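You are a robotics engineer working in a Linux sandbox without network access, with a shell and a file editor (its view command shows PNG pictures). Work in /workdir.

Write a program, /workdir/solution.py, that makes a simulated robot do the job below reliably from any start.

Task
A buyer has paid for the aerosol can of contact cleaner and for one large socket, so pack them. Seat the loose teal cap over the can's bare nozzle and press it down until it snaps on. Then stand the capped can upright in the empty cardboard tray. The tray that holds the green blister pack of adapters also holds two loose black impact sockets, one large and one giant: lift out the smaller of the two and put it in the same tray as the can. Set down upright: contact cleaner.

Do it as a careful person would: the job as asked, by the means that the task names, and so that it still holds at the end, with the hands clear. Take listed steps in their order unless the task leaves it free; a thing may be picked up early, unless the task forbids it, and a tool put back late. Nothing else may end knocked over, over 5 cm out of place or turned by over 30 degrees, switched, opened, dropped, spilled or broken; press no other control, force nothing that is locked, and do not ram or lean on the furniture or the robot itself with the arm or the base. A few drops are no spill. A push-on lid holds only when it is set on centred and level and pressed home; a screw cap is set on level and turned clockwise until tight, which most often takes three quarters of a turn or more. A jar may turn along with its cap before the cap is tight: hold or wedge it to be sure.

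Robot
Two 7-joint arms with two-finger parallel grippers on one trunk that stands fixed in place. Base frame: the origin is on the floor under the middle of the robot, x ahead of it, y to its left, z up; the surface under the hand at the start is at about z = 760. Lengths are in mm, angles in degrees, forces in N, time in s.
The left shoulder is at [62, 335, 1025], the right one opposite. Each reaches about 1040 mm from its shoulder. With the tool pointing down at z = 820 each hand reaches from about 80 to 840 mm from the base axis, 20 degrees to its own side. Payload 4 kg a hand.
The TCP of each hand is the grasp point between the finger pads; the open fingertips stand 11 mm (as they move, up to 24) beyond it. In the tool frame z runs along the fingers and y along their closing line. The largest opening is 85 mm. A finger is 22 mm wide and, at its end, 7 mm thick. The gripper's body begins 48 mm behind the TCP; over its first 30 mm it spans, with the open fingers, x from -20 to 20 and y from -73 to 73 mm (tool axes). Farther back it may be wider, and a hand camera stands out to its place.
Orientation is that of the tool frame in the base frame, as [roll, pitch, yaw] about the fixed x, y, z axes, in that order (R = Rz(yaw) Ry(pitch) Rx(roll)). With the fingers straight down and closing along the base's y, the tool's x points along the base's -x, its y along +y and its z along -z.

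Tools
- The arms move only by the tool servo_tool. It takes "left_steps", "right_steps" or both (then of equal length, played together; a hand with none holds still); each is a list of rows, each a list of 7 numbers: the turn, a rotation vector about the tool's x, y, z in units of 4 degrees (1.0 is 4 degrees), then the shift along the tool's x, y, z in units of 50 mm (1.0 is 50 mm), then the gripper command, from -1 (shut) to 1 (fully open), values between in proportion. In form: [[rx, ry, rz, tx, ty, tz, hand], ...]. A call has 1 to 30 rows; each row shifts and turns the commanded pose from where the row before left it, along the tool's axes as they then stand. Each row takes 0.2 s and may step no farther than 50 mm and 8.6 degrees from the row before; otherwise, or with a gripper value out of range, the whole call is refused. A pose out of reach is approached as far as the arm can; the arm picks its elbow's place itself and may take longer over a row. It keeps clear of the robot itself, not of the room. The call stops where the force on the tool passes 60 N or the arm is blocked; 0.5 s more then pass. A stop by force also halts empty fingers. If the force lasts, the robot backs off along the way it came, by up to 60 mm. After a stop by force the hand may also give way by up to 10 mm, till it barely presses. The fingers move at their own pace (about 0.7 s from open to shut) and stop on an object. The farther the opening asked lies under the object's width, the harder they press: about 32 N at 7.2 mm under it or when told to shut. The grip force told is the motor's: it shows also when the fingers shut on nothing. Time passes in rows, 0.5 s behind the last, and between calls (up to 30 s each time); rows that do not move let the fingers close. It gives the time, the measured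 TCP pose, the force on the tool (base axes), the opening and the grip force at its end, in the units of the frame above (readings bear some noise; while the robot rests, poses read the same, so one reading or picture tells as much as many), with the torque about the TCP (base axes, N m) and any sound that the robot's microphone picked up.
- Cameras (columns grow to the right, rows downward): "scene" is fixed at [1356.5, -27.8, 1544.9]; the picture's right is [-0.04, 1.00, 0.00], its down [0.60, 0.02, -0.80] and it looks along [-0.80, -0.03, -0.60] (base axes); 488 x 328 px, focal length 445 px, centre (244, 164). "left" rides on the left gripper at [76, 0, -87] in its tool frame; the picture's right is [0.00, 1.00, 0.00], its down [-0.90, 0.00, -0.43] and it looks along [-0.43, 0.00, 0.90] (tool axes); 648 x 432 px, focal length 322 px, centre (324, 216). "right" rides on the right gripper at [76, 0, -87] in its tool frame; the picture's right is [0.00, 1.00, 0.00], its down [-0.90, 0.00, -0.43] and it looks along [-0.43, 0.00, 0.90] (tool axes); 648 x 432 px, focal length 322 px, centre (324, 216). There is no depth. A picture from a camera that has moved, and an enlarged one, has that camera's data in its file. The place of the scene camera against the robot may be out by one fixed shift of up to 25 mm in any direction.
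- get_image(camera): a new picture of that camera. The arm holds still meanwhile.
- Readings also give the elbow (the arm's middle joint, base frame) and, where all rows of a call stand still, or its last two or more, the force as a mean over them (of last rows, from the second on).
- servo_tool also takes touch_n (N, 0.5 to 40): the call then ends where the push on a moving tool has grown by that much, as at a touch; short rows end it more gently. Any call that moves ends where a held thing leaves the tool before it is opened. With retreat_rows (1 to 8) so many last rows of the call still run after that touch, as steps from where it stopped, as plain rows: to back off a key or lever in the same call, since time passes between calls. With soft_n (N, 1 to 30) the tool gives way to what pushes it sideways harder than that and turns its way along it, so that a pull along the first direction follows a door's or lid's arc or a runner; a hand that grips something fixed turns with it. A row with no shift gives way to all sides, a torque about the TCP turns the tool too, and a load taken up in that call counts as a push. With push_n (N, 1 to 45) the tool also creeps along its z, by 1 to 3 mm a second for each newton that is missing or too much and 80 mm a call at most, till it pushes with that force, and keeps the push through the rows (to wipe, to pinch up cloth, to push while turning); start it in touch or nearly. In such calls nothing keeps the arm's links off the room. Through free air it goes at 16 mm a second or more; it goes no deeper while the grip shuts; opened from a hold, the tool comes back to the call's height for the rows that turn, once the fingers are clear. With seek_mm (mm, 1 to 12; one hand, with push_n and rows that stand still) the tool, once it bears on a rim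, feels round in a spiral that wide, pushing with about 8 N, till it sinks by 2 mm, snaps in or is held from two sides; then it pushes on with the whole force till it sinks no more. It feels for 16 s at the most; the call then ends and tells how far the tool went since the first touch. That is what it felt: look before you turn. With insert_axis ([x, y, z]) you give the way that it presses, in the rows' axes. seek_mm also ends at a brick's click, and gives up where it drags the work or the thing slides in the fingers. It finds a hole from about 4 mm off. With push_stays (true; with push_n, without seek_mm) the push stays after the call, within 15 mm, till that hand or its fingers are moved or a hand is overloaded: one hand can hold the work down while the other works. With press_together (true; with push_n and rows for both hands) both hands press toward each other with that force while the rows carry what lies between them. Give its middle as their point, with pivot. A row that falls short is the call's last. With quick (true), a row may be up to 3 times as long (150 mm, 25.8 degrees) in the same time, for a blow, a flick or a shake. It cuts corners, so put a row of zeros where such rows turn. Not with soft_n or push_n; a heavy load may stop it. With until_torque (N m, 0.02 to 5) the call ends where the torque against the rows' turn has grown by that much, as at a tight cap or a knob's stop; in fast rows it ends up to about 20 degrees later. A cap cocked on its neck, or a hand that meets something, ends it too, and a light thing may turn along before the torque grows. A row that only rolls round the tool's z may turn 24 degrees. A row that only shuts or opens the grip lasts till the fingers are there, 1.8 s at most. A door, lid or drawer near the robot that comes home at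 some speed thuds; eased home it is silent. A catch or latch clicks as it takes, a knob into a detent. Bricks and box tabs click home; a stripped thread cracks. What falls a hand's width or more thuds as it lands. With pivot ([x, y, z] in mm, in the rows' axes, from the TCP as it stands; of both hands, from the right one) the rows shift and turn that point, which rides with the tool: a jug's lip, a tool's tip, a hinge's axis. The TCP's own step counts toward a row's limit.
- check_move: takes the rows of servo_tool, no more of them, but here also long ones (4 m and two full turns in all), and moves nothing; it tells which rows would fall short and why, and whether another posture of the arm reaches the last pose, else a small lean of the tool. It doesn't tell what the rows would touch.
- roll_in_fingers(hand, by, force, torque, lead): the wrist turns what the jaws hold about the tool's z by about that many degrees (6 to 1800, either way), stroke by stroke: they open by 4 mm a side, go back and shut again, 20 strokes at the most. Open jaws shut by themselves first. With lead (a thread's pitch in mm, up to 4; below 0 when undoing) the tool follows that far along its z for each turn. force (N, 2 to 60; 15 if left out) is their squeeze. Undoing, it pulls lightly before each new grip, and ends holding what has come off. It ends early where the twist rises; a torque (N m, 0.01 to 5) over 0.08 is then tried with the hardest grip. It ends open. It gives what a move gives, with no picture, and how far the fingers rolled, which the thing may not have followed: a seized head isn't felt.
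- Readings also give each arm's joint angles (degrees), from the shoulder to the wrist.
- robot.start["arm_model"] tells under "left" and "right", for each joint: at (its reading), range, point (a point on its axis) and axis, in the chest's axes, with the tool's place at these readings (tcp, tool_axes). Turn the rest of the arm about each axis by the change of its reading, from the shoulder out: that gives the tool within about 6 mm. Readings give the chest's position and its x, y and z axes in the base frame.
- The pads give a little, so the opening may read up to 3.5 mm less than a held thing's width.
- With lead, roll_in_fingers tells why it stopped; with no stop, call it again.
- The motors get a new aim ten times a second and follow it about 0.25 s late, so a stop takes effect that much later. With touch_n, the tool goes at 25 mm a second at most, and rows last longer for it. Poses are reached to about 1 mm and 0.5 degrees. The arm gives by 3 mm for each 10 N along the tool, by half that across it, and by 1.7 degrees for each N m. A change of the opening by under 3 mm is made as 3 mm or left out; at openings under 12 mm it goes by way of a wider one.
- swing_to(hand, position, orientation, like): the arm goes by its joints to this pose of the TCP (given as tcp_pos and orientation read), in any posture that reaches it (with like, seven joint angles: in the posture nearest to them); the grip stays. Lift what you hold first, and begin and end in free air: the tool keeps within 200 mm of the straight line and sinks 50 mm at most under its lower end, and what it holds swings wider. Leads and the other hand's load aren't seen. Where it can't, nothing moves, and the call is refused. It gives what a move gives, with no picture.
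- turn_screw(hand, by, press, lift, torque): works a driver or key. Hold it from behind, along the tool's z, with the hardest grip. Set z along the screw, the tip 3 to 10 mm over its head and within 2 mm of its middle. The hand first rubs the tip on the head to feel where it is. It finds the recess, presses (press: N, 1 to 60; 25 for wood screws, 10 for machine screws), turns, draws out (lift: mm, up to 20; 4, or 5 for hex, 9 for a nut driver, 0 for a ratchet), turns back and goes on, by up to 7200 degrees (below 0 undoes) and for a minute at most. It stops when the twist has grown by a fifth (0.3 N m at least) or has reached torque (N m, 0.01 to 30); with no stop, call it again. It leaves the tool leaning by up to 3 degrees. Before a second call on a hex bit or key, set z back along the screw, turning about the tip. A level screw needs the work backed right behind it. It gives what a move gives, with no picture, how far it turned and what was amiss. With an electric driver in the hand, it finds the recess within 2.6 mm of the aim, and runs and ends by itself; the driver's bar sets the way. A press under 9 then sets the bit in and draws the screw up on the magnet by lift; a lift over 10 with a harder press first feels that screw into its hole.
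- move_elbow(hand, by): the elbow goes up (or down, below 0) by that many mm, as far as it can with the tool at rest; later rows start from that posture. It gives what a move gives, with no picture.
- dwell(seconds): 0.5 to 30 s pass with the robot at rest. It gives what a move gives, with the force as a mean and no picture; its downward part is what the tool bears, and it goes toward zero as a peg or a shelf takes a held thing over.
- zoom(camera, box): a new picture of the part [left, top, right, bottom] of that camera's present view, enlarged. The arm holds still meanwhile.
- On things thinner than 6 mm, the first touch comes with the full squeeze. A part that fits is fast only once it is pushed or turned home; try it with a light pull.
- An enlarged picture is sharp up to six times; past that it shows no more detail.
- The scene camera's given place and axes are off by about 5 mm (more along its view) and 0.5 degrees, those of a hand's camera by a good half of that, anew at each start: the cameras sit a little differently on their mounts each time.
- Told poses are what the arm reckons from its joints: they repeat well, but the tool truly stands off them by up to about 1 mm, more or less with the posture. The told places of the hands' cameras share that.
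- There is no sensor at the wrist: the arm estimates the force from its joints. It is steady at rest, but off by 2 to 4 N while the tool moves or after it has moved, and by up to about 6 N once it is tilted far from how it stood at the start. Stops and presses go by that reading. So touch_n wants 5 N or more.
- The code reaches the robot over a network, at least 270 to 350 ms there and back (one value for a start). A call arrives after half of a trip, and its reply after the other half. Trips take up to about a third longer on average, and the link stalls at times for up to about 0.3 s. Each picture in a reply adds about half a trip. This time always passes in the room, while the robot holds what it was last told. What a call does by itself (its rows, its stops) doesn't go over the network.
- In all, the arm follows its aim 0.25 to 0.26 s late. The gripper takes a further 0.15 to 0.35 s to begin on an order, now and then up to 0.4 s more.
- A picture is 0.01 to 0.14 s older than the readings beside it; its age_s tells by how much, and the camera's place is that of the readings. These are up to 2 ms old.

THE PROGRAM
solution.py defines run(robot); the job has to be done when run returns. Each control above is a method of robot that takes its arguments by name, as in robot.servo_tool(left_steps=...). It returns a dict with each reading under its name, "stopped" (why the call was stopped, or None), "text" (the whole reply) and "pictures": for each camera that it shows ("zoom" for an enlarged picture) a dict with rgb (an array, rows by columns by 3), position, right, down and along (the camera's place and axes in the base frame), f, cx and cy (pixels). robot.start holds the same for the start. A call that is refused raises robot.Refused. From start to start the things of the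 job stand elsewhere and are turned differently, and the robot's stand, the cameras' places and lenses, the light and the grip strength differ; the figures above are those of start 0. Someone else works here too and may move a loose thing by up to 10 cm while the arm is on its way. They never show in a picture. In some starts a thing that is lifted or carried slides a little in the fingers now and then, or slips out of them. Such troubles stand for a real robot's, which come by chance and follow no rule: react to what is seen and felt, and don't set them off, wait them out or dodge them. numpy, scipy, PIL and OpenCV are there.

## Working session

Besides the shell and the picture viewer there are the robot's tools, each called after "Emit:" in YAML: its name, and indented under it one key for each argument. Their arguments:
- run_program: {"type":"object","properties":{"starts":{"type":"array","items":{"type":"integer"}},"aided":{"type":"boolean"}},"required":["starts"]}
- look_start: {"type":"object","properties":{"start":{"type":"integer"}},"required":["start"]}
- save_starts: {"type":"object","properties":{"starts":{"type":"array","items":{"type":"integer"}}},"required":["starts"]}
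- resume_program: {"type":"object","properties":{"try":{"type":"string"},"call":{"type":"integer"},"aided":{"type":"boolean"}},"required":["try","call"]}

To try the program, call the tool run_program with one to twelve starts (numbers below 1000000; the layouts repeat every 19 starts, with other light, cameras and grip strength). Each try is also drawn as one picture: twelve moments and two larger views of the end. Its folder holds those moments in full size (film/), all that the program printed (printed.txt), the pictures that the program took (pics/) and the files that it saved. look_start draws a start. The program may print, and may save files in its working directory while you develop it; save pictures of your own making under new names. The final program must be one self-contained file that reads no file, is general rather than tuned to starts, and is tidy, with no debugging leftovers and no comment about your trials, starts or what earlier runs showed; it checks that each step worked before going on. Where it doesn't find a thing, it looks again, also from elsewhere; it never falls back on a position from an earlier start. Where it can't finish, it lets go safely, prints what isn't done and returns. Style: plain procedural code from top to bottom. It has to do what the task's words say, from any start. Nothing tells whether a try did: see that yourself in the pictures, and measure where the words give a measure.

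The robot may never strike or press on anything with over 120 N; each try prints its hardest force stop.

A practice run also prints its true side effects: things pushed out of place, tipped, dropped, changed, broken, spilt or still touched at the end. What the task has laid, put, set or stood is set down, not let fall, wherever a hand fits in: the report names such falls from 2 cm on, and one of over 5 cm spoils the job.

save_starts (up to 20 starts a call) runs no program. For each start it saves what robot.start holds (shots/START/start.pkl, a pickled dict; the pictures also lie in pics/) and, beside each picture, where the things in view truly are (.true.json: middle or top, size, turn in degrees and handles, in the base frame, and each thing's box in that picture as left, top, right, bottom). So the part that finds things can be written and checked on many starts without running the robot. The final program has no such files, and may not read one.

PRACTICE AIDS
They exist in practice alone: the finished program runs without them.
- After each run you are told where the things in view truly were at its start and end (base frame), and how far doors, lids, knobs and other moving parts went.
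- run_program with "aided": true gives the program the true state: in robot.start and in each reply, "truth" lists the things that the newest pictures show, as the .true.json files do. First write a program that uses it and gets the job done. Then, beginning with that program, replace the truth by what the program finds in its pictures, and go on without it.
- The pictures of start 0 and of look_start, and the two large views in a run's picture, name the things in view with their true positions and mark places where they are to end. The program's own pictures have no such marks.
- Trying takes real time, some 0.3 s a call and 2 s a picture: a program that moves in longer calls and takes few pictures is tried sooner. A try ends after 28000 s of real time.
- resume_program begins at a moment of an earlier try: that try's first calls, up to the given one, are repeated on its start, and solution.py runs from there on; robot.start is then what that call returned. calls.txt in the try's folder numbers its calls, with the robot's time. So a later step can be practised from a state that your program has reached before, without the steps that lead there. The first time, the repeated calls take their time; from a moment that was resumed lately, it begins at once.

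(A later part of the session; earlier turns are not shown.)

```bash
cd /workdir && sed -n 1,520p solution.py
```

```text
"""Cap the contact cleaner, stand it in the empty tray and add the large socket.

Lengths are in mm, angles in degrees, places in the base frame. A hand's attitude is a yaw (the
side its camera is on) and a tilt (how far the fingers lean that way from straight down). The
pose of a thing is [x, y, z, yaw, pitch] of its middle; a pitch of 90 lays its top towards yaw,
one of 180 is upside down. The capped can goes by the pose of its cap.
"""
import cv2
import numpy as np
from scipy import ndimage, optimize
from scipy.spatial.transform import Rotation

TABLE = 760.0
TRAY_FLOOR = TABLE + 4
TRAY_RIM = TABLE + 54
TRAY_HALF = np.array([165.5, 126.0])
CLUTTER_TOP = TABLE + 100
TRAVEL_HEIGHT = TABLE + 225
SWING_HEIGHT = TABLE + 300
LOOKOUT_HEIGHT = TABLE + 340

CAN_RADIUS = 33.0
CAN_HEIGHT = 162.0
VALVE_HEIGHT = 150.0
SEAT_HEIGHT = 130.0
CAP_HEIGHT = 46.0
SOCKET_HEIGHT = 56.0

SHOULDER = {"left": np.array([62.0, 335.0, 1025.0]), "right": np.array([62.0, -335.0, 1025.0])}
WRIST_BEHIND_TCP = 310.0
WRIST_REACH = 728.0
OPEN = 85.0
LOOK_TILT = 25.0
SIDE_TILT = 70.0
TIP_TILT = 55.0
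WHITE = np.sqrt(250.0)
TRIES = 45

state = {}


class Missed(Exception):
    """A step went wrong in a way that a fresh look and another try may mend."""


class Stuck(Exception):
    """The job can't be finished."""


# ---------------------------------------------------------------- geometry

def wrap(angle):
    return (angle + 180) % 360 - 180


def unit(yaw):
    return np.array([np.cos(np.radians(yaw)), np.sin(np.radians(yaw)), 0.0])


def heading(hand, place):
    return np.degrees(np.arctan2(place[1] - SHOULDER[hand][1], place[0] - SHOULDER[hand][0]))


def apart(a, b):
    return np.hypot(a[..., 0] - b[..., 0], a[..., 1] - b[..., 1])


def at_height(place, z):
    return np.array([place[0], place[1], z])


def turn(yaw, pitch=0.0):
    return Rotation.from_euler("ZY", [yaw, pitch], degrees=True).as_matrix()


def tool_axes(yaw, tilt):
    return turn(yaw, -tilt) @ np.diag([1.0, -1.0, -1.0])


def placed(shape, pose):
    return shape @ turn(pose[3], pose[4]).T + pose[:3]


def circles(*rings, count=48):
    """Points on level circles, each given as (radius, z)."""
    a = np.linspace(0, 2 * np.pi, count, endpoint=False)
    return np.vstack([np.c_[r * np.cos(a), r * np.sin(a), np.full(count, z)] for r, z in rings])


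def lattice(xs, ys, zs):
    return np.stack(np.meshgrid(xs, ys, zs, indexing="ij"), -1).reshape(-1, 3).astype(float)


def disc_around(centre, reach, step, z):
    offsets = np.arange(-reach, reach + step / 2, step)
    spots = lattice(centre[0] + offsets, centre[1] + offsets, [z])
    return spots[apart(spots, centre) <= reach]


CAP_SHAPE = circles((32.3, -23), (32.3, 18), (31.1, 21.5), (27.3, 23))
SQUEEZED_CAP_SHAPE = CAP_SHAPE * [0.985, 0.985, 1]
CAP_AND_BAND_SHAPE = np.vstack([CAP_SHAPE, circles((32.3, -42))])
SOCKET_SHAPE = circles((29, -28), (30, -27), (30, -2), (29, 27), (28, 28))
DRIVE_HOLE_SHAPE = lattice([-13.1, 13.1], [-13.1, 13.1], [SOCKET_HEIGHT / 2])
TRAY_SHAPE = lattice([-TRAY_HALF[0], TRAY_HALF[0]], [-TRAY_HALF[1], TRAY_HALF[1]], [-27, 27])
GRIPPER_SHAPE = np.vstack([lattice([-11, 11], [-54, 54], [17, -20]),
                           lattice([-20, 20], [-73, -40, 40, 73], [-30, -55, -85]),
                           lattice([-55, 65, 101], [-20, 0, 20], [-80, -118]),
                           circles((45, -100), (45, -140), (45, -180), count=12)])

# For each thing: the layer and shape that show it, the openings that go round it and grip it, how far its
# middle and its foot lie under its pose, and the turn between the ways to grip it when it lies on its side.
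CAP = {"name": "cap", "layer": "teal", "shape": CAP_SHAPE, "outline": CAP_SHAPE,
       "width": 66, "open": OPEN, "grip": 58, "middle": 0, "foot": CAP_HEIGHT / 2, "period": 180}
CAN = {"name": "can", "layer": "teal", "shape": CAP_SHAPE, "outline": circles((33, -153), (33, 23)),
       "width": 66, "open": OPEN, "grip": 52, "middle": 70, "foot": SEAT_HEIGHT + CAP_HEIGHT / 2, "period": 180}
SOCKET = {"name": "socket", "layer": "black", "shape": SOCKET_SHAPE, "outline": SOCKET_SHAPE,
          "width": 60, "open": 74, "grip": 48, "middle": 0, "foot": SOCKET_HEIGHT / 2, "period": 90}


def wrist_reach(hand, position, yaw, tilt):
    """How far the wrist is from the shoulder with the tool at this pose."""
    return np.linalg.norm(position - WRIST_BEHIND_TCP * tool_axes(yaw, tilt)[:, 2] - SHOULDER[hand], axis=-1)


def within_reach(hand, position, yaw, tilt):
    """That position, drawn towards the shoulder as far as the arm's length asks."""
    while wrist_reach(hand, position, yaw, tilt) > WRIST_REACH:
        position = position - 5 * unit(heading(hand, position))
    return position


def least_tilt(hand, place, aside=0.0):
    """The least tilt at which the hand, turned that far aside, reaches down to a place from above."""
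    yaw = heading(hand, place) + aside
    for tilt in range(0, 45, 5):
        if wrist_reach(hand, at_height(place, TRAVEL_HEIGHT), yaw, tilt) < WRIST_REACH:
            break
    return tilt


def room_beside_can(can, position, yaw, tilt):
    """The least distance between the standing can and the gripper at this pose."""
    body = GRIPPER_SHAPE @ tool_axes(yaw, tilt).T + position
    return np.maximum(apart(body, can) - CAN_RADIUS, body[:, 2] - TRAY_FLOOR - SEAT_HEIGHT - CAP_HEIGHT).min()


def outside_tray(tray, place):
    """How far a place lies outside the tray's rim; below zero inside it."""
    return (np.abs((place[..., :3] - tray[:3]) @ turn(tray[3]))[..., :2] - TRAY_HALF).max(-1)


# ---------------------------------------------------------------- pictures

def project(pic, points):
    d = np.asarray(points, float) - pic["position"]
    depth = np.maximum(d @ pic["along"], 1.0)
    return np.stack([pic["cx"] - 0.5 + pic["f"] * (d @ pic["right"]) / depth,
                     pic["cy"] - 0.5 + pic["f"] * (d @ pic["down"]) / depth], -1)


def on_plane(pic, pixel, z):
    ray = (pic["along"] + (pixel[0] + 0.5 - pic["cx"]) / pic["f"] * pic["right"]
           + (pixel[1] + 0.5 - pic["cy"]) / pic["f"] * pic["down"])
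    return pic["position"] + ray * (z - pic["position"][2]) / min(ray[2], -0.05)


def pixels_per_mm(pic, point):
    return pic["f"] / max((point[:3] - pic["position"]) @ pic["along"], 30.0)


def sample(image, pixels):
    return ndimage.map_coordinates(image, [pixels[..., 1], pixels[..., 0]], order=1, cval=np.nan)


def seen(pic, layer, points, unseen=0.0):
    """A layer's values at these points of the room."""
    return np.nan_to_num(sample(pic[layer], project(pic, points)), nan=unseen)


def silhouette(pic, points):
    mask = np.zeros(pic["rgb"].shape[:2], np.uint8)
    hull = cv2.convexHull(np.clip(project(pic, points), -5000, 5000).round().astype(np.int32))
    return cv2.fillConvexPoly(mask, hull, 1) > 0


def colour_cast(root):
    """The camera's gain for each colour: the commonest tint of the light pixels is the grey bench's."""
    pixels = root[root.max(2) < WHITE]
    pixels = pixels[pixels.mean(1) >= np.percentile(pixels.mean(1), 70)]
    tints = pixels / np.maximum(pixels.mean(1), 1)[:, None]
    warm = tints[:, 0] - tints[:, 2]
    bench = max((np.abs(warm - level) < 0.015 for level in np.percentile(warm, np.arange(5, 80, 5))), key=np.sum)
    return np.median(tints[bench], axis=0)


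def ramp(values, low, high):
    return np.clip((values - low) / (high - low), 0, 1)


def add_layers(pic, hand, position, axes, gap):
    """Adds a layer for each material; what the hand's own fingers hide is NaN."""
    root = np.sqrt(cv2.GaussianBlur(pic["rgb"].astype(np.float32), (0, 0), 0.8))
    if hand not in state["cast"]:
        state["cast"][hand] = colour_cast(root)
    burnt, light = root[..., 0] > WHITE, root.mean(2) / np.percentile(root.mean(2), 90)
    root = np.minimum(root / state["cast"][hand], WHITE / state["cast"][hand].max())
    warm, green = root[..., 0] - root[..., 2], root[..., 1] - root[..., 0]
    teal = ramp(green, 0.9, 2.1)
    for edge in cv2.findContours((teal > 0.5).astype(np.uint8), cv2.RETR_EXTERNAL, cv2.CHAIN_APPROX_SIMPLE)[0]:
        inside = cv2.drawContours(np.zeros(teal.shape, np.uint8), [edge], 0, 1, cv2.FILLED)
        teal = np.maximum(teal, cv2.erode(inside, np.ones((3, 3), np.uint8)))
    reddish = np.maximum(ramp(green, -0.1, -0.45), burnt) * ramp(green, -3.2, -2.4)
    card = ramp(warm, 0.4, 1.1) * ramp(warm, 5, 4) * reddish
    grey = ramp(light, 0.6, 0.8) * ramp(np.abs(warm), 1.1, 0.7) * (1 - teal)
    layers = {"light": light, "dark": -2 * np.log(light + 0.05), "teal": teal, "card": card,
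              "brown": ramp(warm, 0.2, 0.6), "shade": -light ** 2,
              "black": ramp(light, 0.8, 0.6) * ramp(warm, 1.4, 0.9) * (1 - teal),
              "bench": cv2.morphologyEx(grey, cv2.MORPH_OPEN, cv2.getStructuringElement(cv2.MORPH_ELLIPSE, (19, 19)))}
    hidden = np.zeros(light.shape, bool)
    for side in (-1, 1):
        finger = [(x, side * y, z) for x in (-13, 13)
                  for y, z in ((gap / 2 + 2, 19), (gap / 2 + 12, 19), (78, -35), (gap / 2, -45))]
        hidden |= silhouette(pic, np.array(finger) @ axes.T + position)
    pic.update({name: np.where(hidden, np.nan, layer) for name, layer in layers.items()})
    return pic


def fit_outline(pic, layer, shape, pose, free, reaches):
    """Moves a convex shape until its outline lies where the layer falls off.

    free lists the entries of the pose that may change, reaches how far each round searches.
    Returns the pose and the share of the whole outline that the picture confirms.
    """
    pose = np.array(pose, float)
    for reach in reaches:
        scale = pixels_per_mm(pic, pose)
        pixels = project(pic, placed(shape, pose))
        hull = cv2.convexHull(pixels.astype(np.float32), returnPoints=False)[:, 0]
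        hull = np.append(hull, hull[0])
        run = np.append(0, np.cumsum(np.linalg.norm(np.diff(pixels[hull], axis=0), axis=1)))
        stations = np.linspace(0, run[-1], 120, endpoint=False)
        body = np.stack([np.interp(stations, run, shape[hull, k]) for k in range(3)], -1)
        pixels = project(pic, placed(body, pose))
        along = np.roll(pixels, -1, 0) - np.roll(pixels, 1, 0)
        outward = np.c_[along[:, 1], -along[:, 0]] / np.linalg.norm(along, axis=1)[:, None]
        span = reach * scale + 2
        offsets = np.arange(-span - 1.5, span + 1.5, 0.5)
        profile = sample(pic[layer], pixels[:, None] + offsets[:, None] * outward[:, None])
        fall = np.nan_to_num(profile[:, :-6] - profile[:, 6:])
        offsets = offsets[3:-3]
        best = np.argmax(fall * (1 - 0.3 * np.abs(offsets) / span), axis=1)
        found = fall.max(1) > 0.12
        if found.sum() < 15:
            return pose, 0.0
        edges = (pixels + offsets[best, None] * outward)[found]

        def misfit(values):
            pose[free] = values
            return ((project(pic, placed(body[found], pose)) - edges) * outward[found]).sum(1)

        solved = optimize.least_squares(misfit, pose[free], loss="cauchy", f_scale=span / 4)
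        errors = misfit(solved.x)
    return pose, np.sum(np.abs(errors) < span / 2) / len(stations)


def filled(pic, layer, shape, pose):
    """How much of the shape's silhouette shows that layer."""
    values = pic[layer][silhouette(pic, placed(shape, pose))]
    return np.nan_to_num(values).sum() / max(np.isfinite(values).sum(), 1)


def blobs(pic, layer, least):
    """The middles and areas of the layer's patches, the largest first."""
    mask = (np.nan_to_num(pic[layer]) > 0.4).astype(np.uint8)
    _, _, stats, middles = cv2.connectedComponentsWithStats(mask)
    areas = stats[1:, cv2.CC_STAT_AREA]
    return [(middles[1 + k], areas[k]) for k in np.argsort(-areas) if areas[k] >= least]


def room_on(pic, layer, points, own=None):
    """How far these points lie inside (above zero) or outside the layer, as seen from above.

    own is the outline of a thing that stands there and doesn't count as in the way.
    """
    clear = np.nan_to_num(pic[layer]) > 0.5
    if own is not None:
        clear |= silhouette(pic, own)
    clear = cv2.medianBlur(clear.astype(np.uint8), 5)
    depth = cv2.distanceTransform(clear, cv2.DIST_L2, 5) - cv2.distanceTransform(1 - clear, cv2.DIST_L2, 5)
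    scale = pixels_per_mm(pic, points.reshape(-1, 3).mean(0))
    return np.nan_to_num(sample(depth, project(pic, points))) / scale


# ---------------------------------------------------------------- finding the things

def find_cap(pic, floor):
    """The level cap whose rim is at that height, or None."""
    z = floor + CAP_HEIGHT / 2
    best, best_support = None, 0.55
    for middle, area in blobs(pic, "teal", 200)[:6]:
        guess = np.r_[on_plane(pic, middle, z), 0, 0]
        if not 0.6 < area / max(silhouette(pic, placed(CAP_SHAPE, guess)).sum(), 1) < 2.2:
            continue
        pose, _ = fit_outline(pic, "teal", CAP_SHAPE, guess, [0, 1], (30, 15))
        pose, support = fit_outline(pic, "teal", CAP_SHAPE, pose, [0, 1, 2], (6, 3))
        right_size = abs(pose[2] - z) < 0.1 * (pic["position"][2] - z)
        if right_size and support > best_support and filled(pic, "teal", CAP_SHAPE, pose) > 0.8:
            best, best_support = np.r_[on_plane(pic, project(pic, pose[:3]), z), 0, 0], support
    return best


def find_close_cap(pic, shape, expected):
    """The cap in or just before the fingers, at its expected pose or slid down from there, or None."""
    teal, visible = np.nan_to_num(pic["teal"]) > 0.5, np.isfinite(pic["teal"])

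    def overlap(pose):
        mask = silhouette(pic, placed(shape, pose)) & visible
        return (mask & teal).sum() / max((mask | teal).sum(), 1)

    guesses = [np.r_[expected[:3] - back * unit(expected[3]) - [0, 0, down], expected[3], pitch]
               for back in (0, 6, 12) for down in range(-5, 90, 5) for pitch in (0, 15)]
    guess = max(guesses, key=overlap)
    pose, support = fit_outline(pic, "teal", shape, guess, [0, 1, 2, 4], (10, 6, 3, 2))
    if overlap(pose) > max(0.6, 0.9 - support) and abs(pose[4]) < 40:
        return pose
    return guess if overlap(guess) > 0.75 else None


def find_bare_can(pic):
    """The foot of the standing can, from the teal band under its steel shoulder, or None."""
    front, around = np.linspace(-60, 60, 9), [0, 90, 180, 270]
    best, best_score = None, 0.5
    for middle, _ in blobs(pic, "teal", 15)[:12]:
        spots = disc_around(on_plane(pic, middle, TABLE + 118), 51, 3, TABLE)
        toward = np.arctan2(pic["position"][1] - spots[:, 1], pic["position"][0] - spots[:, 0])

        def arc(layer, radius, height, angles):
            a = toward[:, None] + np.radians(angles)
            ring = np.stack([radius * np.cos(a), radius * np.sin(a), np.full(a.shape, height)], -1)
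            return seen(pic, layer, spots[:, None] + ring, 0.5).mean(1)

        score = (arc("teal", 33, 122, front) - arc("teal", 31, 135, front) - arc("teal", 33, 80, front)
                 - arc("teal", 44, 120, [-90, 90]) - arc("teal", 12, VALVE_HEIGHT, around)
                 + 0.5 * arc("light", 4, CAN_HEIGHT, around) - 0.5 * arc("light", 33, 6, front))
        if score.max() > best_score:
            best, best_score = spots[score.argmax()], score.max()
    return best


def find_valve(pic, near):
    """The foot of the can, from the bright ring round its nozzle seen from above, or None."""
    for reach, step in ((50, 1.0), (1.5, 0.25)):
        spots = disc_around(near, reach, step, TABLE + VALVE_HEIGHT)
        groove, ring, dome = (seen(pic, "light", spots[:, None] + circles((r, 0), count=24))
                              for r in (12.4, 14.8, 18.5))
        score = np.median(np.minimum(ring - groove, ring - dome), axis=1) + (ring - groove).mean(1) / 4
        near = spots[score.argmax()]
    return at_height(near, TABLE) if score.max() > 0.12 else None


def find_tray(pic, near, reach, yaws, least_bare, least_support=0.5):
    """The cardboard tray within reach of a place that shows this share of bare card, or None."""
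    floor = lattice(np.linspace(-150, 150, 11), np.linspace(-112, 112, 11), [0])
    border = np.vstack([lattice([-195, 195], np.linspace(-100, 100, 5), [0]),
                        lattice(np.linspace(-140, 140, 7), [-150, 150], [0])])
    spots = disc_around(np.asarray(near), reach, 12, (TABLE + TRAY_RIM) / 2)
    best, best_support = None, least_support
    for yaw in yaws:
        score = (seen(pic, "card", spots[:, None] + floor @ turn(yaw).T, 0.3).mean(1)
                 - 0.3 * seen(pic, "card", spots[:, None] + border @ turn(yaw).T, 0.5).mean(1))
        guess = np.r_[spots[score.argmax()], yaw, 0]
        pose, support = fit_outline(pic, "card", TRAY_SHAPE, guess, [0, 1, 3], (45, 25, 15, 8, 6))
        if support > best_support and filled(pic, "card", TRAY_SHAPE, pose) > least_bare:
            best, best_support = pose, support
    return best


def find_pack(pic):
    """The middle of the green blister pack, or None."""
    for middle, area in blobs(pic, "teal", 500)[:1]:
        place = on_plane(pic, middle, TABLE + 80)
        if area / pixels_per_mm(pic, place) ** 2 > 7000:
            return place
    return None


def light_ground(pic, ground, rings):
    """For each ring of points, the share that shows this ground, clean and light."""
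    return (seen(pic, ground, rings) * ramp(seen(pic, "light", rings), 0.55, 0.75)).mean(1)


def stands_free(pic, ground, pose):
    """Whether lighter ground shows close round the outline of a large socket at that pose."""
    body, collar, surround = (silhouette(pic, placed(SOCKET_SHAPE * [k, k, 1], pose)) for k in (1, 1.1, 1.45))
    light = np.nan_to_num(pic["light"])
    shown = (pic[ground] * (light > 1.15 * np.median(light[body])))[surround & ~collar]
    return np.nansum(shown) > 0.25 * np.isfinite(shown).sum()


def find_socket(pic, near, reach, ground, floor):
    """The large socket standing at that height near a place, with "card" or "bench" round it, or None.

    It is told by its square hole. The giant one has no ground so close to its hole, and the
    sockets of the next tray stand on dark, oily card.
    """
    spots = disc_around(near, reach, 2, floor + SOCKET_HEIGHT)
    spots = spots[seen(pic, "light", spots, 1) < 0.95]
    close, wide = (spots[:, None] + circles((radius, 0), count=24) for radius in (33, 42))
    spots = spots[(seen(pic, ground, close).mean(1) > 0.25) & (light_ground(pic, ground, wide) > 0.2)]
    if not len(spots):
        return None
    yaws, scores = np.arange(0, 90, 15), []
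    for yaw in yaws:
        sides = [turn(yaw + side).T for side in (0, 90, 180, 270)]
        inside, outside = (spots[:, None] + np.vstack([lattice([x], [-7, 0, 7], [0]) @ side for side in sides])
                           for x in (10.3, 16.5))
        scores.append(np.sort(seen(pic, "dark", inside) - seen(pic, "dark", outside, 9), axis=1)[:, :5].mean(1))
    scores = np.array(scores)
    while scores.max() > 0.6:
        way, place = np.unravel_index(scores.argmax(), scores.shape)
        pose = np.r_[at_height(spots[place], floor + SOCKET_HEIGHT / 2), yaws[way], 0]
        pose, _ = fit_outline(pic, "dark", DRIVE_HOLE_SHAPE, pose, [0, 1, 3], (3,))
        pose, support = fit_outline(pic, "dark", DRIVE_HOLE_SHAPE, pose, [0, 1, 3], (2,))
        if support > 0.8 and stands_free(pic, ground, pose) and filled(pic, "black", SOCKET_SHAPE, pose) > 0.4:
            return pose
        scores[:, apart(spots, spots[place]) < 25] = 0
    return None


def resting_fits(pic, layer, kind, place, floor):
    """Outline fits of a round thing near a place: on its end, and on its side in every direction."""
    guesses = ([np.r_[at_height(place, floor + kind["foot"]), 0, 0]]
               + [np.r_[at_height(place, floor + kind["width"] / 2), yaw, 90] for yaw in range(0, 180, 30)])
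    return [fit_outline(pic, layer, kind["shape"], guess, [0, 1, 3] if guess[4] else [0, 1], (16, 8, 4, 2, 1))
            for guess in guesses]


def find_fallen_cap(pic):
    """The cap on the bench, whichever way up, or None. Upside down it shows its dark inner wall."""
    for middle, area in blobs(pic, "teal", 200)[:4]:
        place = on_plane(pic, middle, TABLE + 30)
        if 2000 < area / pixels_per_mm(pic, place) ** 2 < 7500:
            pose, support = max(resting_fits(pic, "teal", CAP, place, TABLE), key=lambda fit: fit[1])
            if support > 0.55 and filled(pic, "teal", CAP_SHAPE, pose) > 0.8:
                wall, inner = (np.median(seen(pic, "light", pose[:3] + circles((r, CAP["foot"])))) for r in (27.5, 15))
                return np.r_[pose[:4], 180] if wall < 0.8 * inner and not pose[4] else pose
    return None


def find_fallen_can(pic):
    """The capped can on its side, or None. A teal band follows the cap and a black one marks the foot."""
    across = CAN_RADIUS * np.array([[0, -0.6, 0.8], [0, 0, 1], [0, 0.6, 0.8]])
    cap, band, foot, beyond = (np.vstack([across + [x, 0, 0] for x in xs])
                               for xs in ([-18, 0, 18], [-37], [-145, -139], [34, -168]))
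    flanks = lattice([-142], [-44, 44], [10])

    def best_pose(spots, yaws):
        def share(layer, points):
            return np.array([seen(pic, layer, spots[:, None] + points @ turn(yaw).T).mean(1) for yaw in yaws])

        score = (share("teal", cap) + share("teal", band) / 2 - share("teal", beyond)
                 + share("black", foot) - share("black", beyond) - share("black", flanks) / 2)
        ways, places = np.nonzero(score > score.max() - 0.02)
        return np.r_[spots[places].mean(0), yaws[ways[len(ways) // 2]], 90], score.max()

    for middle, _ in blobs(pic, "teal", 200)[:3]:
        spots = disc_around(on_plane(pic, middle, TABLE + CAN_RADIUS), 28, 4, TABLE + CAN_RADIUS)
        pose, _ = best_pose(spots, np.arange(0, 360, 4))
        pose, support = fit_outline(pic, "teal", CAP_SHAPE, pose, [0, 1], (10, 6, 3))
        pose, score = best_pose(pose[None, :3], pose[3] + np.arange(-12, 13))
        if score > 1.6 and support > 0.5 and filled(pic, "teal", CAP_SHAPE, pose) > 0.85:
            return pose
    return None


def lone_black(pic, pose):
    """How well a lone black patch fills the large socket's outline at that pose."""
    collar, surround = (silhouette(pic, placed(SOCKET_SHAPE * k, pose)) for k in (1.06, 1.35))
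    around = pic["black"][surround & ~collar]
    return filled(pic, "black", SOCKET_SHAPE, pose) - np.nansum(around) / max(np.isfinite(around).sum(), 1)


def find_fallen_socket(pic, spots, ground):
    """A lone black thing of the large socket's size at one of these spots, lying or upside down, or None."""
    floor, least = (TABLE, 1.65) if ground == "bench" else (TRAY_FLOOR, 1.15)
    body, around = circles((8, 0), (22, 0), count=8), circles((52, 0), count=16)
    score = (seen(pic, "black", spots[:, None] + body).mean(1)
             - seen(pic, "black", spots[:, None] + around, 0.5).mean(1))
    score[light_ground(pic, ground, spots[:, None] + around) < 0.1] = 0
    best = None
    for _ in range(3):
        if score.max(initial=0) < 0.45:
            break
        place = spots[(apart(spots, spots[score.argmax()]) < 50) & (score > score.max() - 0.2)].mean(0)
        clear = light_ground(pic, ground, (place + around)[None])[0]
        for pose, support in resting_fits(pic, "shade", SOCKET, place, floor):
            merit = support + lone_black(pic, pose) + clear / 2
            if merit > least and filled(pic, "black", SOCKET_SHAPE, pose) > 0.55:
                best, least = pose if pose[4] else np.r_[pose[:4], 180], merit
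        score[apart(spots, place) < 45] = 0
    return best


# ---------------------------------------------------------------- moving the arms

def call(control, **arguments):
    """Runs a control and notes its readings. A snap is the cap going home, a pop its coming loose."""
    reply = control(**arguments)
    state["reading"] = {**state["reading"], **reply}
    heard = str(reply.get("heard"))
    state["snapped"] = (state["snapped"] or "snap" in heard) and "pop" not in heard
    return reply


def tcp(hand):
    return np.array(state["reading"][hand + "_tcp_pos"], float)


def axes_of(hand):
```

```bash
cd /workdir && sed -n 520,940p solution.py
```

```text
def axes_of(hand):
    return Rotation.from_euler("xyz", state["reading"][hand + "_orientation"], degrees=True).as_matrix()


def gap_of(hand):
    return state["reading"][hand + "_finger_gap"]


def attitude(hand):
    """The hand's yaw, within half a turn of the way the arm points, and its tilt."""
    axes, ahead = axes_of(hand), heading(hand, tcp(hand))
    yaw = ahead + wrap(np.degrees(np.arctan2(axes[0, 1], -axes[1, 1])) - ahead)
    return yaw, np.degrees(np.arctan2(axes[:, 2] @ unit(yaw), -axes[2, 2]))


def take(hand):
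    """A new picture from the hand's camera, with its layers."""
    pic = dict(call(state["robot"].get_image, camera=hand)["pictures"][hand])
    for key in ("position", "right", "down", "along"):
        pic[key] = np.asarray(pic[key], float)
    pic["position"] = pic["position"] + state["mount"][hand] @ [pic["right"], pic["down"], pic["along"]]
    return add_layers(pic, hand, tcp(hand), axes_of(hand), gap_of(hand))


def play(hand, rows, **options):
    """Runs the rows; tells whether they ended at a touch."""
    rows = [[float(v) for v in row] + [state["grip"][hand] / (OPEN / 2) - 1] for row in rows]
    for first in range(0, len(rows), 30):
        stopped = call(state["robot"].servo_tool, **{hand + "_steps": rows[first:first + 30]}, **options)["stopped"]
        if stopped and "left the tool" in stopped:
            state["home"][hand] = None
            raise Missed("the held thing slipped out")
        if stopped and "touch_n" not in options:
            raise Missed("the %s arm was stopped" % hand)
        if stopped:
            return True
    return False


def rows_to(hand, target, yaw, tilt, step):
    """Rows along a straight line on which yaw and tilt change evenly."""
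    (yaw0, tilt0), axes, way = attitude(hand), axes_of(hand), target - tcp(hand)
    count = int(np.ceil(max(np.linalg.norm(way) / step, np.hypot(yaw - yaw0, tilt - tilt0) / 7.5, 1)))
    rows = []
    for share in np.arange(1, count + 1) / count:
        ahead = tool_axes(yaw0 + share * (yaw - yaw0), tilt0 + share * (tilt - tilt0))
        twist = np.degrees(Rotation.from_matrix(axes.T @ ahead).as_rotvec())
        rows.append([*(twist / 4), *(axes.T @ way / count / 50)])
        axes = ahead
    return rows


def move(hand, target, yaw=None, tilt=None, step=40):
    """Goes straight to a pose; without yaw and tilt the hand keeps its attitude."""
    if yaw is None:
        yaw, tilt = attitude(hand)
    for _ in range(3):
        play(hand, rows_to(hand, target, yaw, tilt, step))
        if np.linalg.norm(tcp(hand) - target) < 2:
            return
    if np.linalg.norm(tcp(hand) - target) > 8:
        raise Missed("the %s hand can't reach its aim" % hand)


def rise(hand, height=TRAVEL_HEIGHT):
    if tcp(hand)[2] < height - 5:
        move(hand, within_reach(hand, at_height(tcp(hand), height), *attitude(hand)))


def swing(hand, position, yaw, tilt):
    """Goes high up and then by the joints to a high pose, with the elbow over the arm."""
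    rise(hand, SWING_HEIGHT)
    wrist = position - WRIST_BEHIND_TCP * tool_axes(yaw, tilt)[:, 2]
    ahead, aside = (1 if hand == "right" else -1) * np.array([heading(hand, wrist), wrap(yaw - heading(hand, wrist))])
    bend = [aside, -70, 0] if tilt == SIDE_TILT else [0, 60, aside]
    orientation = Rotation.from_matrix(tool_axes(yaw, tilt)).as_euler("xyz", degrees=True)
    for higher in (0, 0, 20, 40):
        try:
            reply = call(state["robot"].swing_to, hand=hand, position=[float(v) for v in position + [0, 0, higher]],
                         orientation=[float(v) for v in orientation],
                         like=[float(v) for v in (ahead, 20, 0, 100, *bend)])
        except state["robot"].Refused:
            continue
        if reply["stopped"]:
            raise Stuck("the %s arm was stopped" % hand)
        return
    raise Missed("the %s arm finds no way" % hand)


def travel(hand, target, yaw, tilt):
    """Goes up clear of everything on the bench and then over to a high pose."""
    joints = state["reading"][hand + "_joint angles"]
    if joints[5] < 0 or abs(joints[2]) > 70:
        upright = heading(hand, target), LOOK_TILT
        swing(hand, within_reach(hand, at_height(target, LOOKOUT_HEIGHT), *upright), *upright)
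    rise(hand)
    move(hand, target, yaw, tilt)


def feel_to(hand, target, force, step=3):
    """Moves the hand until it touches with that force; tells whether it did."""
    return play(hand, rows_to(hand, target, *attitude(hand), step), touch_n=force)


def feel_down(hand, lowest, force, step=3):
    return feel_to(hand, at_height(tcp(hand), lowest), force, step)


def grip(hand, opening):
    if state["grip"][hand] != opening:
        state["grip"][hand] = opening
        play(hand, [[0] * 6])


def close_on(hand, kind):
    """Grips a thing, checks its width and notes where it came from."""
    grip(hand, kind["grip"])
    state["handled"].add(kind["name"])
    if not max(kind["grip"] + 1, kind["width"] - 8) < gap_of(hand) < kind["width"] + 4:
        raise Missed("the fingers didn't get hold of the " + kind["name"])
    state["home"][hand] = (tcp(hand), *attitude(hand))


def check_held(hand):
    if gap_of(hand) < state["grip"][hand] + 1:
        state["home"][hand] = None
        raise Missed("the held thing slipped out")


def lower(hand, z):
    """Lowers a held thing until it stands, with the TCP at about z or higher.

    A touch higher up counts once two more pushes have got no farther.
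    """
    heights = [np.inf]
    for _ in range(8):
        heights.append(tcp(hand)[2])
        if not feel_down(hand, z - 14, 6, step=5 if heights[-1] > z + 100 else 3):
            raise Missed("nothing bears the held thing there")
        if tcp(hand)[2] < z + 4 or heights[-2] - tcp(hand)[2] < 4:
            break
    check_held(hand)


def release(hand):
    grip(hand, OPEN)
    state["home"][hand] = None


def set_down(hand, z):
    lower(hand, z)
    if tcp(hand)[2] > z + 30:
        raise Missed("the held thing came down on something")
    release(hand)


def carry(hand, aim, yaw, lift, can=None):
    """Lifts a held thing, high over the can if that is in the way, and sets it down with the TCP at aim."""
    start, (yaw0, tilt) = tcp(hand), attitude(hand)
    height = aim[2] + lift
    for share in np.linspace(0.2, 0.9, 8) if can is not None else ():
        place = at_height(start + share * (aim - start), aim[2] + lift)
        if min(room_beside_can(can, place, yaw0 + share * (yaw - yaw0), tilt), apart(place, can) - 66) < 5:
            height = aim[2] + 200
    move(hand, at_height(start, height), step=25)
    check_held(hand)
    move(hand, at_height(aim, height), yaw, tilt)
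    check_held(hand)
    set_down(hand, aim[2])


def withdraw(hand):
    """Takes the open hand away along its fingers and then up."""
    if tcp(hand)[2] < TRAVEL_HEIGHT - 5:
        play(hand, rows_to(hand, tcp(hand) - 70 * axes_of(hand)[:, 2], *attitude(hand), 10))
        rise(hand)


def let_go(hand):
    """Puts back whatever the hand still holds and takes the hand clear.

    Should the way back fail, the next call sets the thing down where it is.
    """
    if state["home"][hand] is not None:
        place, yaw, tilt = state["home"][hand]
        if yaw is not None and apart(tcp(hand), place) > 10:
            state["home"][hand] = (place, None, None)
            rise(hand)
            move(hand, at_height(place, TRAVEL_HEIGHT), yaw, tilt)
        lower(hand, TABLE + 10)
        release(hand)
    grip(hand, OPEN if gap_of(hand) < 70 else state["grip"][hand])
    withdraw(hand)


# ---------------------------------------------------------------- looking and picking

WATCH_POSE = (np.array([600.0, 110.0, 1120.0]), -85.0, 55.0)
PARK_POSE = (np.array([450.0, -500.0, 1050.0]), -20.0, 10.0)
LOOKOUTS = {"right": [(500, -280), (700, -300), (560, -130), (520, -480)],
            "left": [(560, 300), (680, 300), (500, 450), (560, 150)]}


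def look_from(hand, lookout):
    pose = heading(hand, lookout), LOOK_TILT
    travel(hand, within_reach(hand, at_height(lookout, LOOKOUT_HEIGHT), *pose), *pose)
    return take(hand)


def search(hand, find):
    """Looks for a thing from one lookout after another; for the right hand the left one helps."""
    for lookout in LOOKOUTS[hand]:
        for camera in ("right", "left") if hand == "right" else ("left",):
            found = find(look_from(hand, lookout) if camera == hand else take(camera))
            if found is not None and sum(apart(found, place) < 30 for place in state["false sightings"]) < 2:
                return found
    return None


def must_find(hand, name, find):
    found = search(hand, find)
    if found is None:
        state["vain searches"] += 1
        raise (Missed if state["vain searches"] < 3 else Stuck)("%s isn't to be seen" % name)
    return found


def overhead(hand, find, place, aside=0.0):
    """The thing's pose and picture from straight above it, with the hand turned that far aside."""
    for _ in range(4):
        yaw = heading(hand, place) + aside
        position = at_height(place, max(TRAVEL_HEIGHT, place[2] + 130)) - 32 * unit(yaw)
        travel(hand, within_reach(hand, position, yaw, LOOK_TILT), yaw, LOOK_TILT)
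        pic = take(hand)
        found = find(pic, place)
        if found is None:
            break
        if apart(found, place) < 20:
            return found, pic
        place = found
    state["false sightings"].append(place)
    raise Missed("the thing isn't where it was seen")


def sight(hand, find, place):
    """Like overhead; the first time, two turned looks also tell how the camera sits on its mount."""
    if hand in state["mount known"]:
        return overhead(hand, find, place)
    state["mount"][hand] = np.zeros(3)
    first, one = overhead(hand, find, place, 50)
    second, other = overhead(hand, find, first, -50)
    lever = np.c_[one["right"] - other["right"], one["down"] - other["down"]]
    shift = np.linalg.solve(lever[:2], (second - first)[:2])
    if np.linalg.norm(shift) < 15:
        place = first[:3] + shift @ [one["right"], one["down"]]
        state["mount"][hand] = np.r_[shift, 0]
        found, pic = overhead(hand, find, at_height(place, first[2]))
        if apart(found, place) < 2.5:
            state["mount known"].add(hand)
            return found, pic
    raise Missed("the thing moved while it was being measured")


def blocked_yaws(thing):
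    """The yaws at which the fingers couldn't get down beside the thing where it is now."""
    return [yaw for place, yaw in state["blocked"] if apart(place, thing) < 15]


def roomiest_yaw(hand, kind, pic, thing, position, tilt, can):
    """The yaw at which the open fingers find the most room beside a thing."""
    fingers = lattice([-11, 11], np.array([-1, 1]) * (kind["open"] / 2 + 11), [0])
    knuckles = lattice([-14, 14], np.array([-1, 1]) * (kind["open"] / 2 + 34), [-40])
    body = np.vstack([fingers, fingers - [0, 0, 30], knuckles, knuckles * [1, 0.8, 1]])
    ahead = heading(hand, position)
    aside = wrap(thing[3] - ahead + np.arange(0, 360, kind["period"] if thing[4] == 90 else 5))
    yaws = ahead + aside[np.abs(aside) <= 115]
    bodies = np.array([body @ tool_axes(yaw, tilt).T + position for yaw in yaws])
    own = placed(kind["outline"] * [1.25, 1.25, 1.1], thing)
    room = np.maximum(*(room_on(pic, ground, bodies, own).min(1) for ground in ("bench", "brown")))
    score = np.minimum(room, 15) - 0.02 * np.abs(yaws - ahead)
    for k, yaw in enumerate(yaws):
        if can is not None:
            score[k] = min(score[k], room_beside_can(can, position, yaw, tilt) - 10)
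        if state["tray"] is not None and outside_tray(state["tray"], position) < 0:
            score[k] = min(score[k], -outside_tray(state["tray"], bodies[k, :8]).max())
        if wrist_reach(hand, at_height(position, TRAVEL_HEIGHT), yaw, tilt) > WRIST_REACH:
            score[k] -= 200
        score[k] -= sum(30 for tried in blocked_yaws(thing) if abs(wrap(2 * (yaw - tried))) < 50)
    return yaws[score.argmax()]


def still_there(pic, kind, find, thing):
    if thing[4]:
        return kind is CAN or filled(pic, kind["layer"], kind["shape"], thing) > 0.55
    found = find(pic, thing)
    return found is not None and apart(found, thing) < 6


def pick_from_above(hand, kind, find, thing, pic, tilt, can=None):
    """Lowers the fingers round a thing, after a last look that it is still there, and grips it."""
    position = thing[:3] - kind["middle"] * unit(thing[3]) + [0, 0, 15 if kind is SOCKET and not thing[4] else 7]
    yaw = roomiest_yaw(hand, kind, pic, thing, position, tilt, can)
    grip(hand, kind["open"])
    travel(hand, at_height(position, TRAVEL_HEIGHT), yaw, tilt)
    move(hand, position + [0, 0, 70])
    if not still_there(take(hand), kind, find, thing):
        raise Missed("the %s isn't where it was seen" % kind["name"])
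    if feel_down(hand, position[2], 9, step=5) and tcp(hand)[2] > position[2] + 6:
        state["blocked"].append((thing, yaw))
        if kind is not SOCKET or tcp(hand)[2] > thing[2] + 24:
            raise Missed("the fingers came down on something")
    close_on(hand, kind)


# ---------------------------------------------------------------- righting what has fallen over

def room_to_tip(pic, spots, yaw, edge, own, can):
    """The right hand's room for tipping a thing at each spot towards yaw, over an edge that far ahead."""
    room = np.full(len(spots), np.inf)
    for offset, tilt in (([0, 0, 30], TIP_TILT), ((edge + 30) * unit(yaw) + [0, 0, edge], TIP_TILT - 90)):
        footprint = at_height(offset, 0) + circles((35, 0), count=8)
        body = np.vstack([GRIPPER_SHAPE @ tool_axes(yaw, tilt).T + offset, footprint])
        low = body[body[:, 2] < 70] * [1, 1, 0]
        room = np.minimum(room, room_on(pic, "bench", spots[:, None] + low, own).min(1))
        if can is not None:
            room = np.minimum(room, apart(spots[:, None] + body, can).min(1) - CAN_RADIUS - 10)
        high = spots + at_height(offset - 70 * tool_axes(yaw, tilt)[:, 2], TRAVEL_HEIGHT - TABLE)
        aside = np.abs(wrap(yaw - heading("right", spots.T)))
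        leeway = np.minimum(WRIST_REACH - wrist_reach("right", high, yaw, tilt), 3 * (32 - np.abs(aside - 85)))
        room = np.minimum(room, leeway + 8)
    return room


def tip_over(kind, thing, yaw, edge):
    """Grips a thing and rolls it a quarter turn towards yaw, over an edge that far ahead."""
    yaw = wrap(yaw)
    ready = thing[:3] - 70 * tool_axes(yaw, TIP_TILT)[:, 2]
    travel("right", at_height(ready, TRAVEL_HEIGHT), yaw, TIP_TILT)
    move("right", ready)
    if feel_to("right", thing[:3], 9, step=5) and np.linalg.norm(tcp("right") - thing[:3]) > 8:
        raise Missed("the fingers came down on something")
    close_on("right", kind)
    state["home"]["right"] = None
    pivot = axes_of("right").T @ (at_height(thing[:3] + edge * unit(yaw), TABLE) - tcp("right"))
    play("right", [[0, -7.5 / 4, 0, 0, 0, 0]] * 12, pivot=[float(v) for v in pivot])
    set_down("right", TABLE + edge)


def right_up(kind, find, thing, can=None):
    """One step towards standing a fallen thing up: a quarter turn, or a move to where there is room for it.

    Which end of a lying cap or socket is its top is known only if it was upside down before.
    """
    bench = look_from("right", (state["nearest x"] - 70, np.clip(thing[1], -480, -330)))
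    thing, pic = overhead("right", find, thing)
    if not thing[4]:
        return
    laid, state["laid"] = state["laid"], None
    ends_known = kind is CAN or (thing[4] == 90 and laid is not None and apart(laid, thing) < 60)
    if ends_known and kind is not CAN:
        thing[3] = laid[3] + wrap(2 * (thing[3] - laid[3])) / 2
    edge = kind["foot"] if thing[4] == 90 else kind["width"] / 2
    own = placed(kind["outline"] * [1.4, 1.4, 1.1], thing)
    yaws = thing[3] + 180 + np.arange(0, 360, 360 if ends_known else 180 if thing[4] == 90 else 10)
    rooms = [room_to_tip(bench, at_height(thing, TABLE)[None], yaw, edge, own, can)[0] for yaw in yaws]
    if max(rooms) > 8:
        yaw = yaws[np.argmax(rooms)]
        tip_over(kind, thing, yaw, edge)
        state["laid"] = np.r_[thing[:3] + 2 * edge * unit(yaw), yaw + 180] if thing[4] == 180 else None
        return
    spots = lattice(state["nearest x"] + np.arange(-10, 160, 10), np.arange(-660, -100, 10), [TABLE])
    yaws = np.array([-105, -90, -75, 60, 75, 90])
    twists = wrap(yaws + 180 - thing[3]) if ends_known else wrap(2 * (yaws - thing[3])) / 2
    rooms = np.array([room_to_tip(bench, spots, yaw, edge, own, can) for yaw in yaws])
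    merit = np.minimum(rooms, 45) - 0.02 * apart(spots, thing) - 0.05 * np.abs(twists)[:, None]
    way, place = np.unravel_index(merit.argmax(), merit.shape)
    if rooms[way, place] < 10:
        raise Missed("there is no room to stand the %s up" % kind["name"])
    pick_from_above("right", kind, find, thing, pic, least_tilt("right", thing, 45), can)
    aim = at_height(spots[place] + kind["middle"] * unit(yaws[way]), tcp("right")[2])
    aside = wrap(attitude("right")[0] + twists[way] - heading("right", aim))
    free = room_on(bench, "bench", np.linspace(at_height(tcp("right"), TABLE), at_height(aim, TABLE), 12), own)
    carry("right", aim, heading("right", aim) + (aside if ends_known else wrap(2 * aside) / 2),
          20 if free.min() > 40 + kind["middle"] else 72, can)
    state["laid"] = np.r_[aim, yaws[way] + 180] if ends_known else None


# ---------------------------------------------------------------- capping the can

def cap_on_bench(pic, near=None):
    return find_cap(pic, TABLE)


def cap_on_can(pic, near=None):
    cap = find_cap(pic, TABLE + SEAT_HEIGHT)
    in_tray = cap is not None and state["tray"] is not None and outside_tray(state["tray"], cap) < 0
    return find_cap(pic, TRAY_FLOOR + SEAT_HEIGHT) if in_tray else cap


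def cap_anywhere(pic, near=None):
    cap = cap_on_can(pic)
    if cap is None:
        cap = find_fallen_cap(pic) if "cap" in state["handled"] else cap_on_bench(pic)
    return cap


def gauge_camera(pic, cap):
    """The cap's apparent size tells how far the right camera sits along its view from its given place."""
    sized, _ = fit_outline(pic, "teal", CAP_SHAPE, cap, [0, 1, 2], (6, 3))
    state["mount"]["right"][2] += np.clip(sized[2] - cap[2], -10, 10)


def cap_in_hand(pic, shape, offset):
    """The cap's pose in the right hand, given its offset from the TCP when it was gripped."""
    yaw = attitude("right")[0]
    pose = find_close_cap(pic, shape, np.r_[tcp("right") + turn(yaw) @ offset, yaw, 0])
    if pose is None:
        check_held("right")
        raise Missed("the held thing isn't seen in the fingers")
    return pose
```

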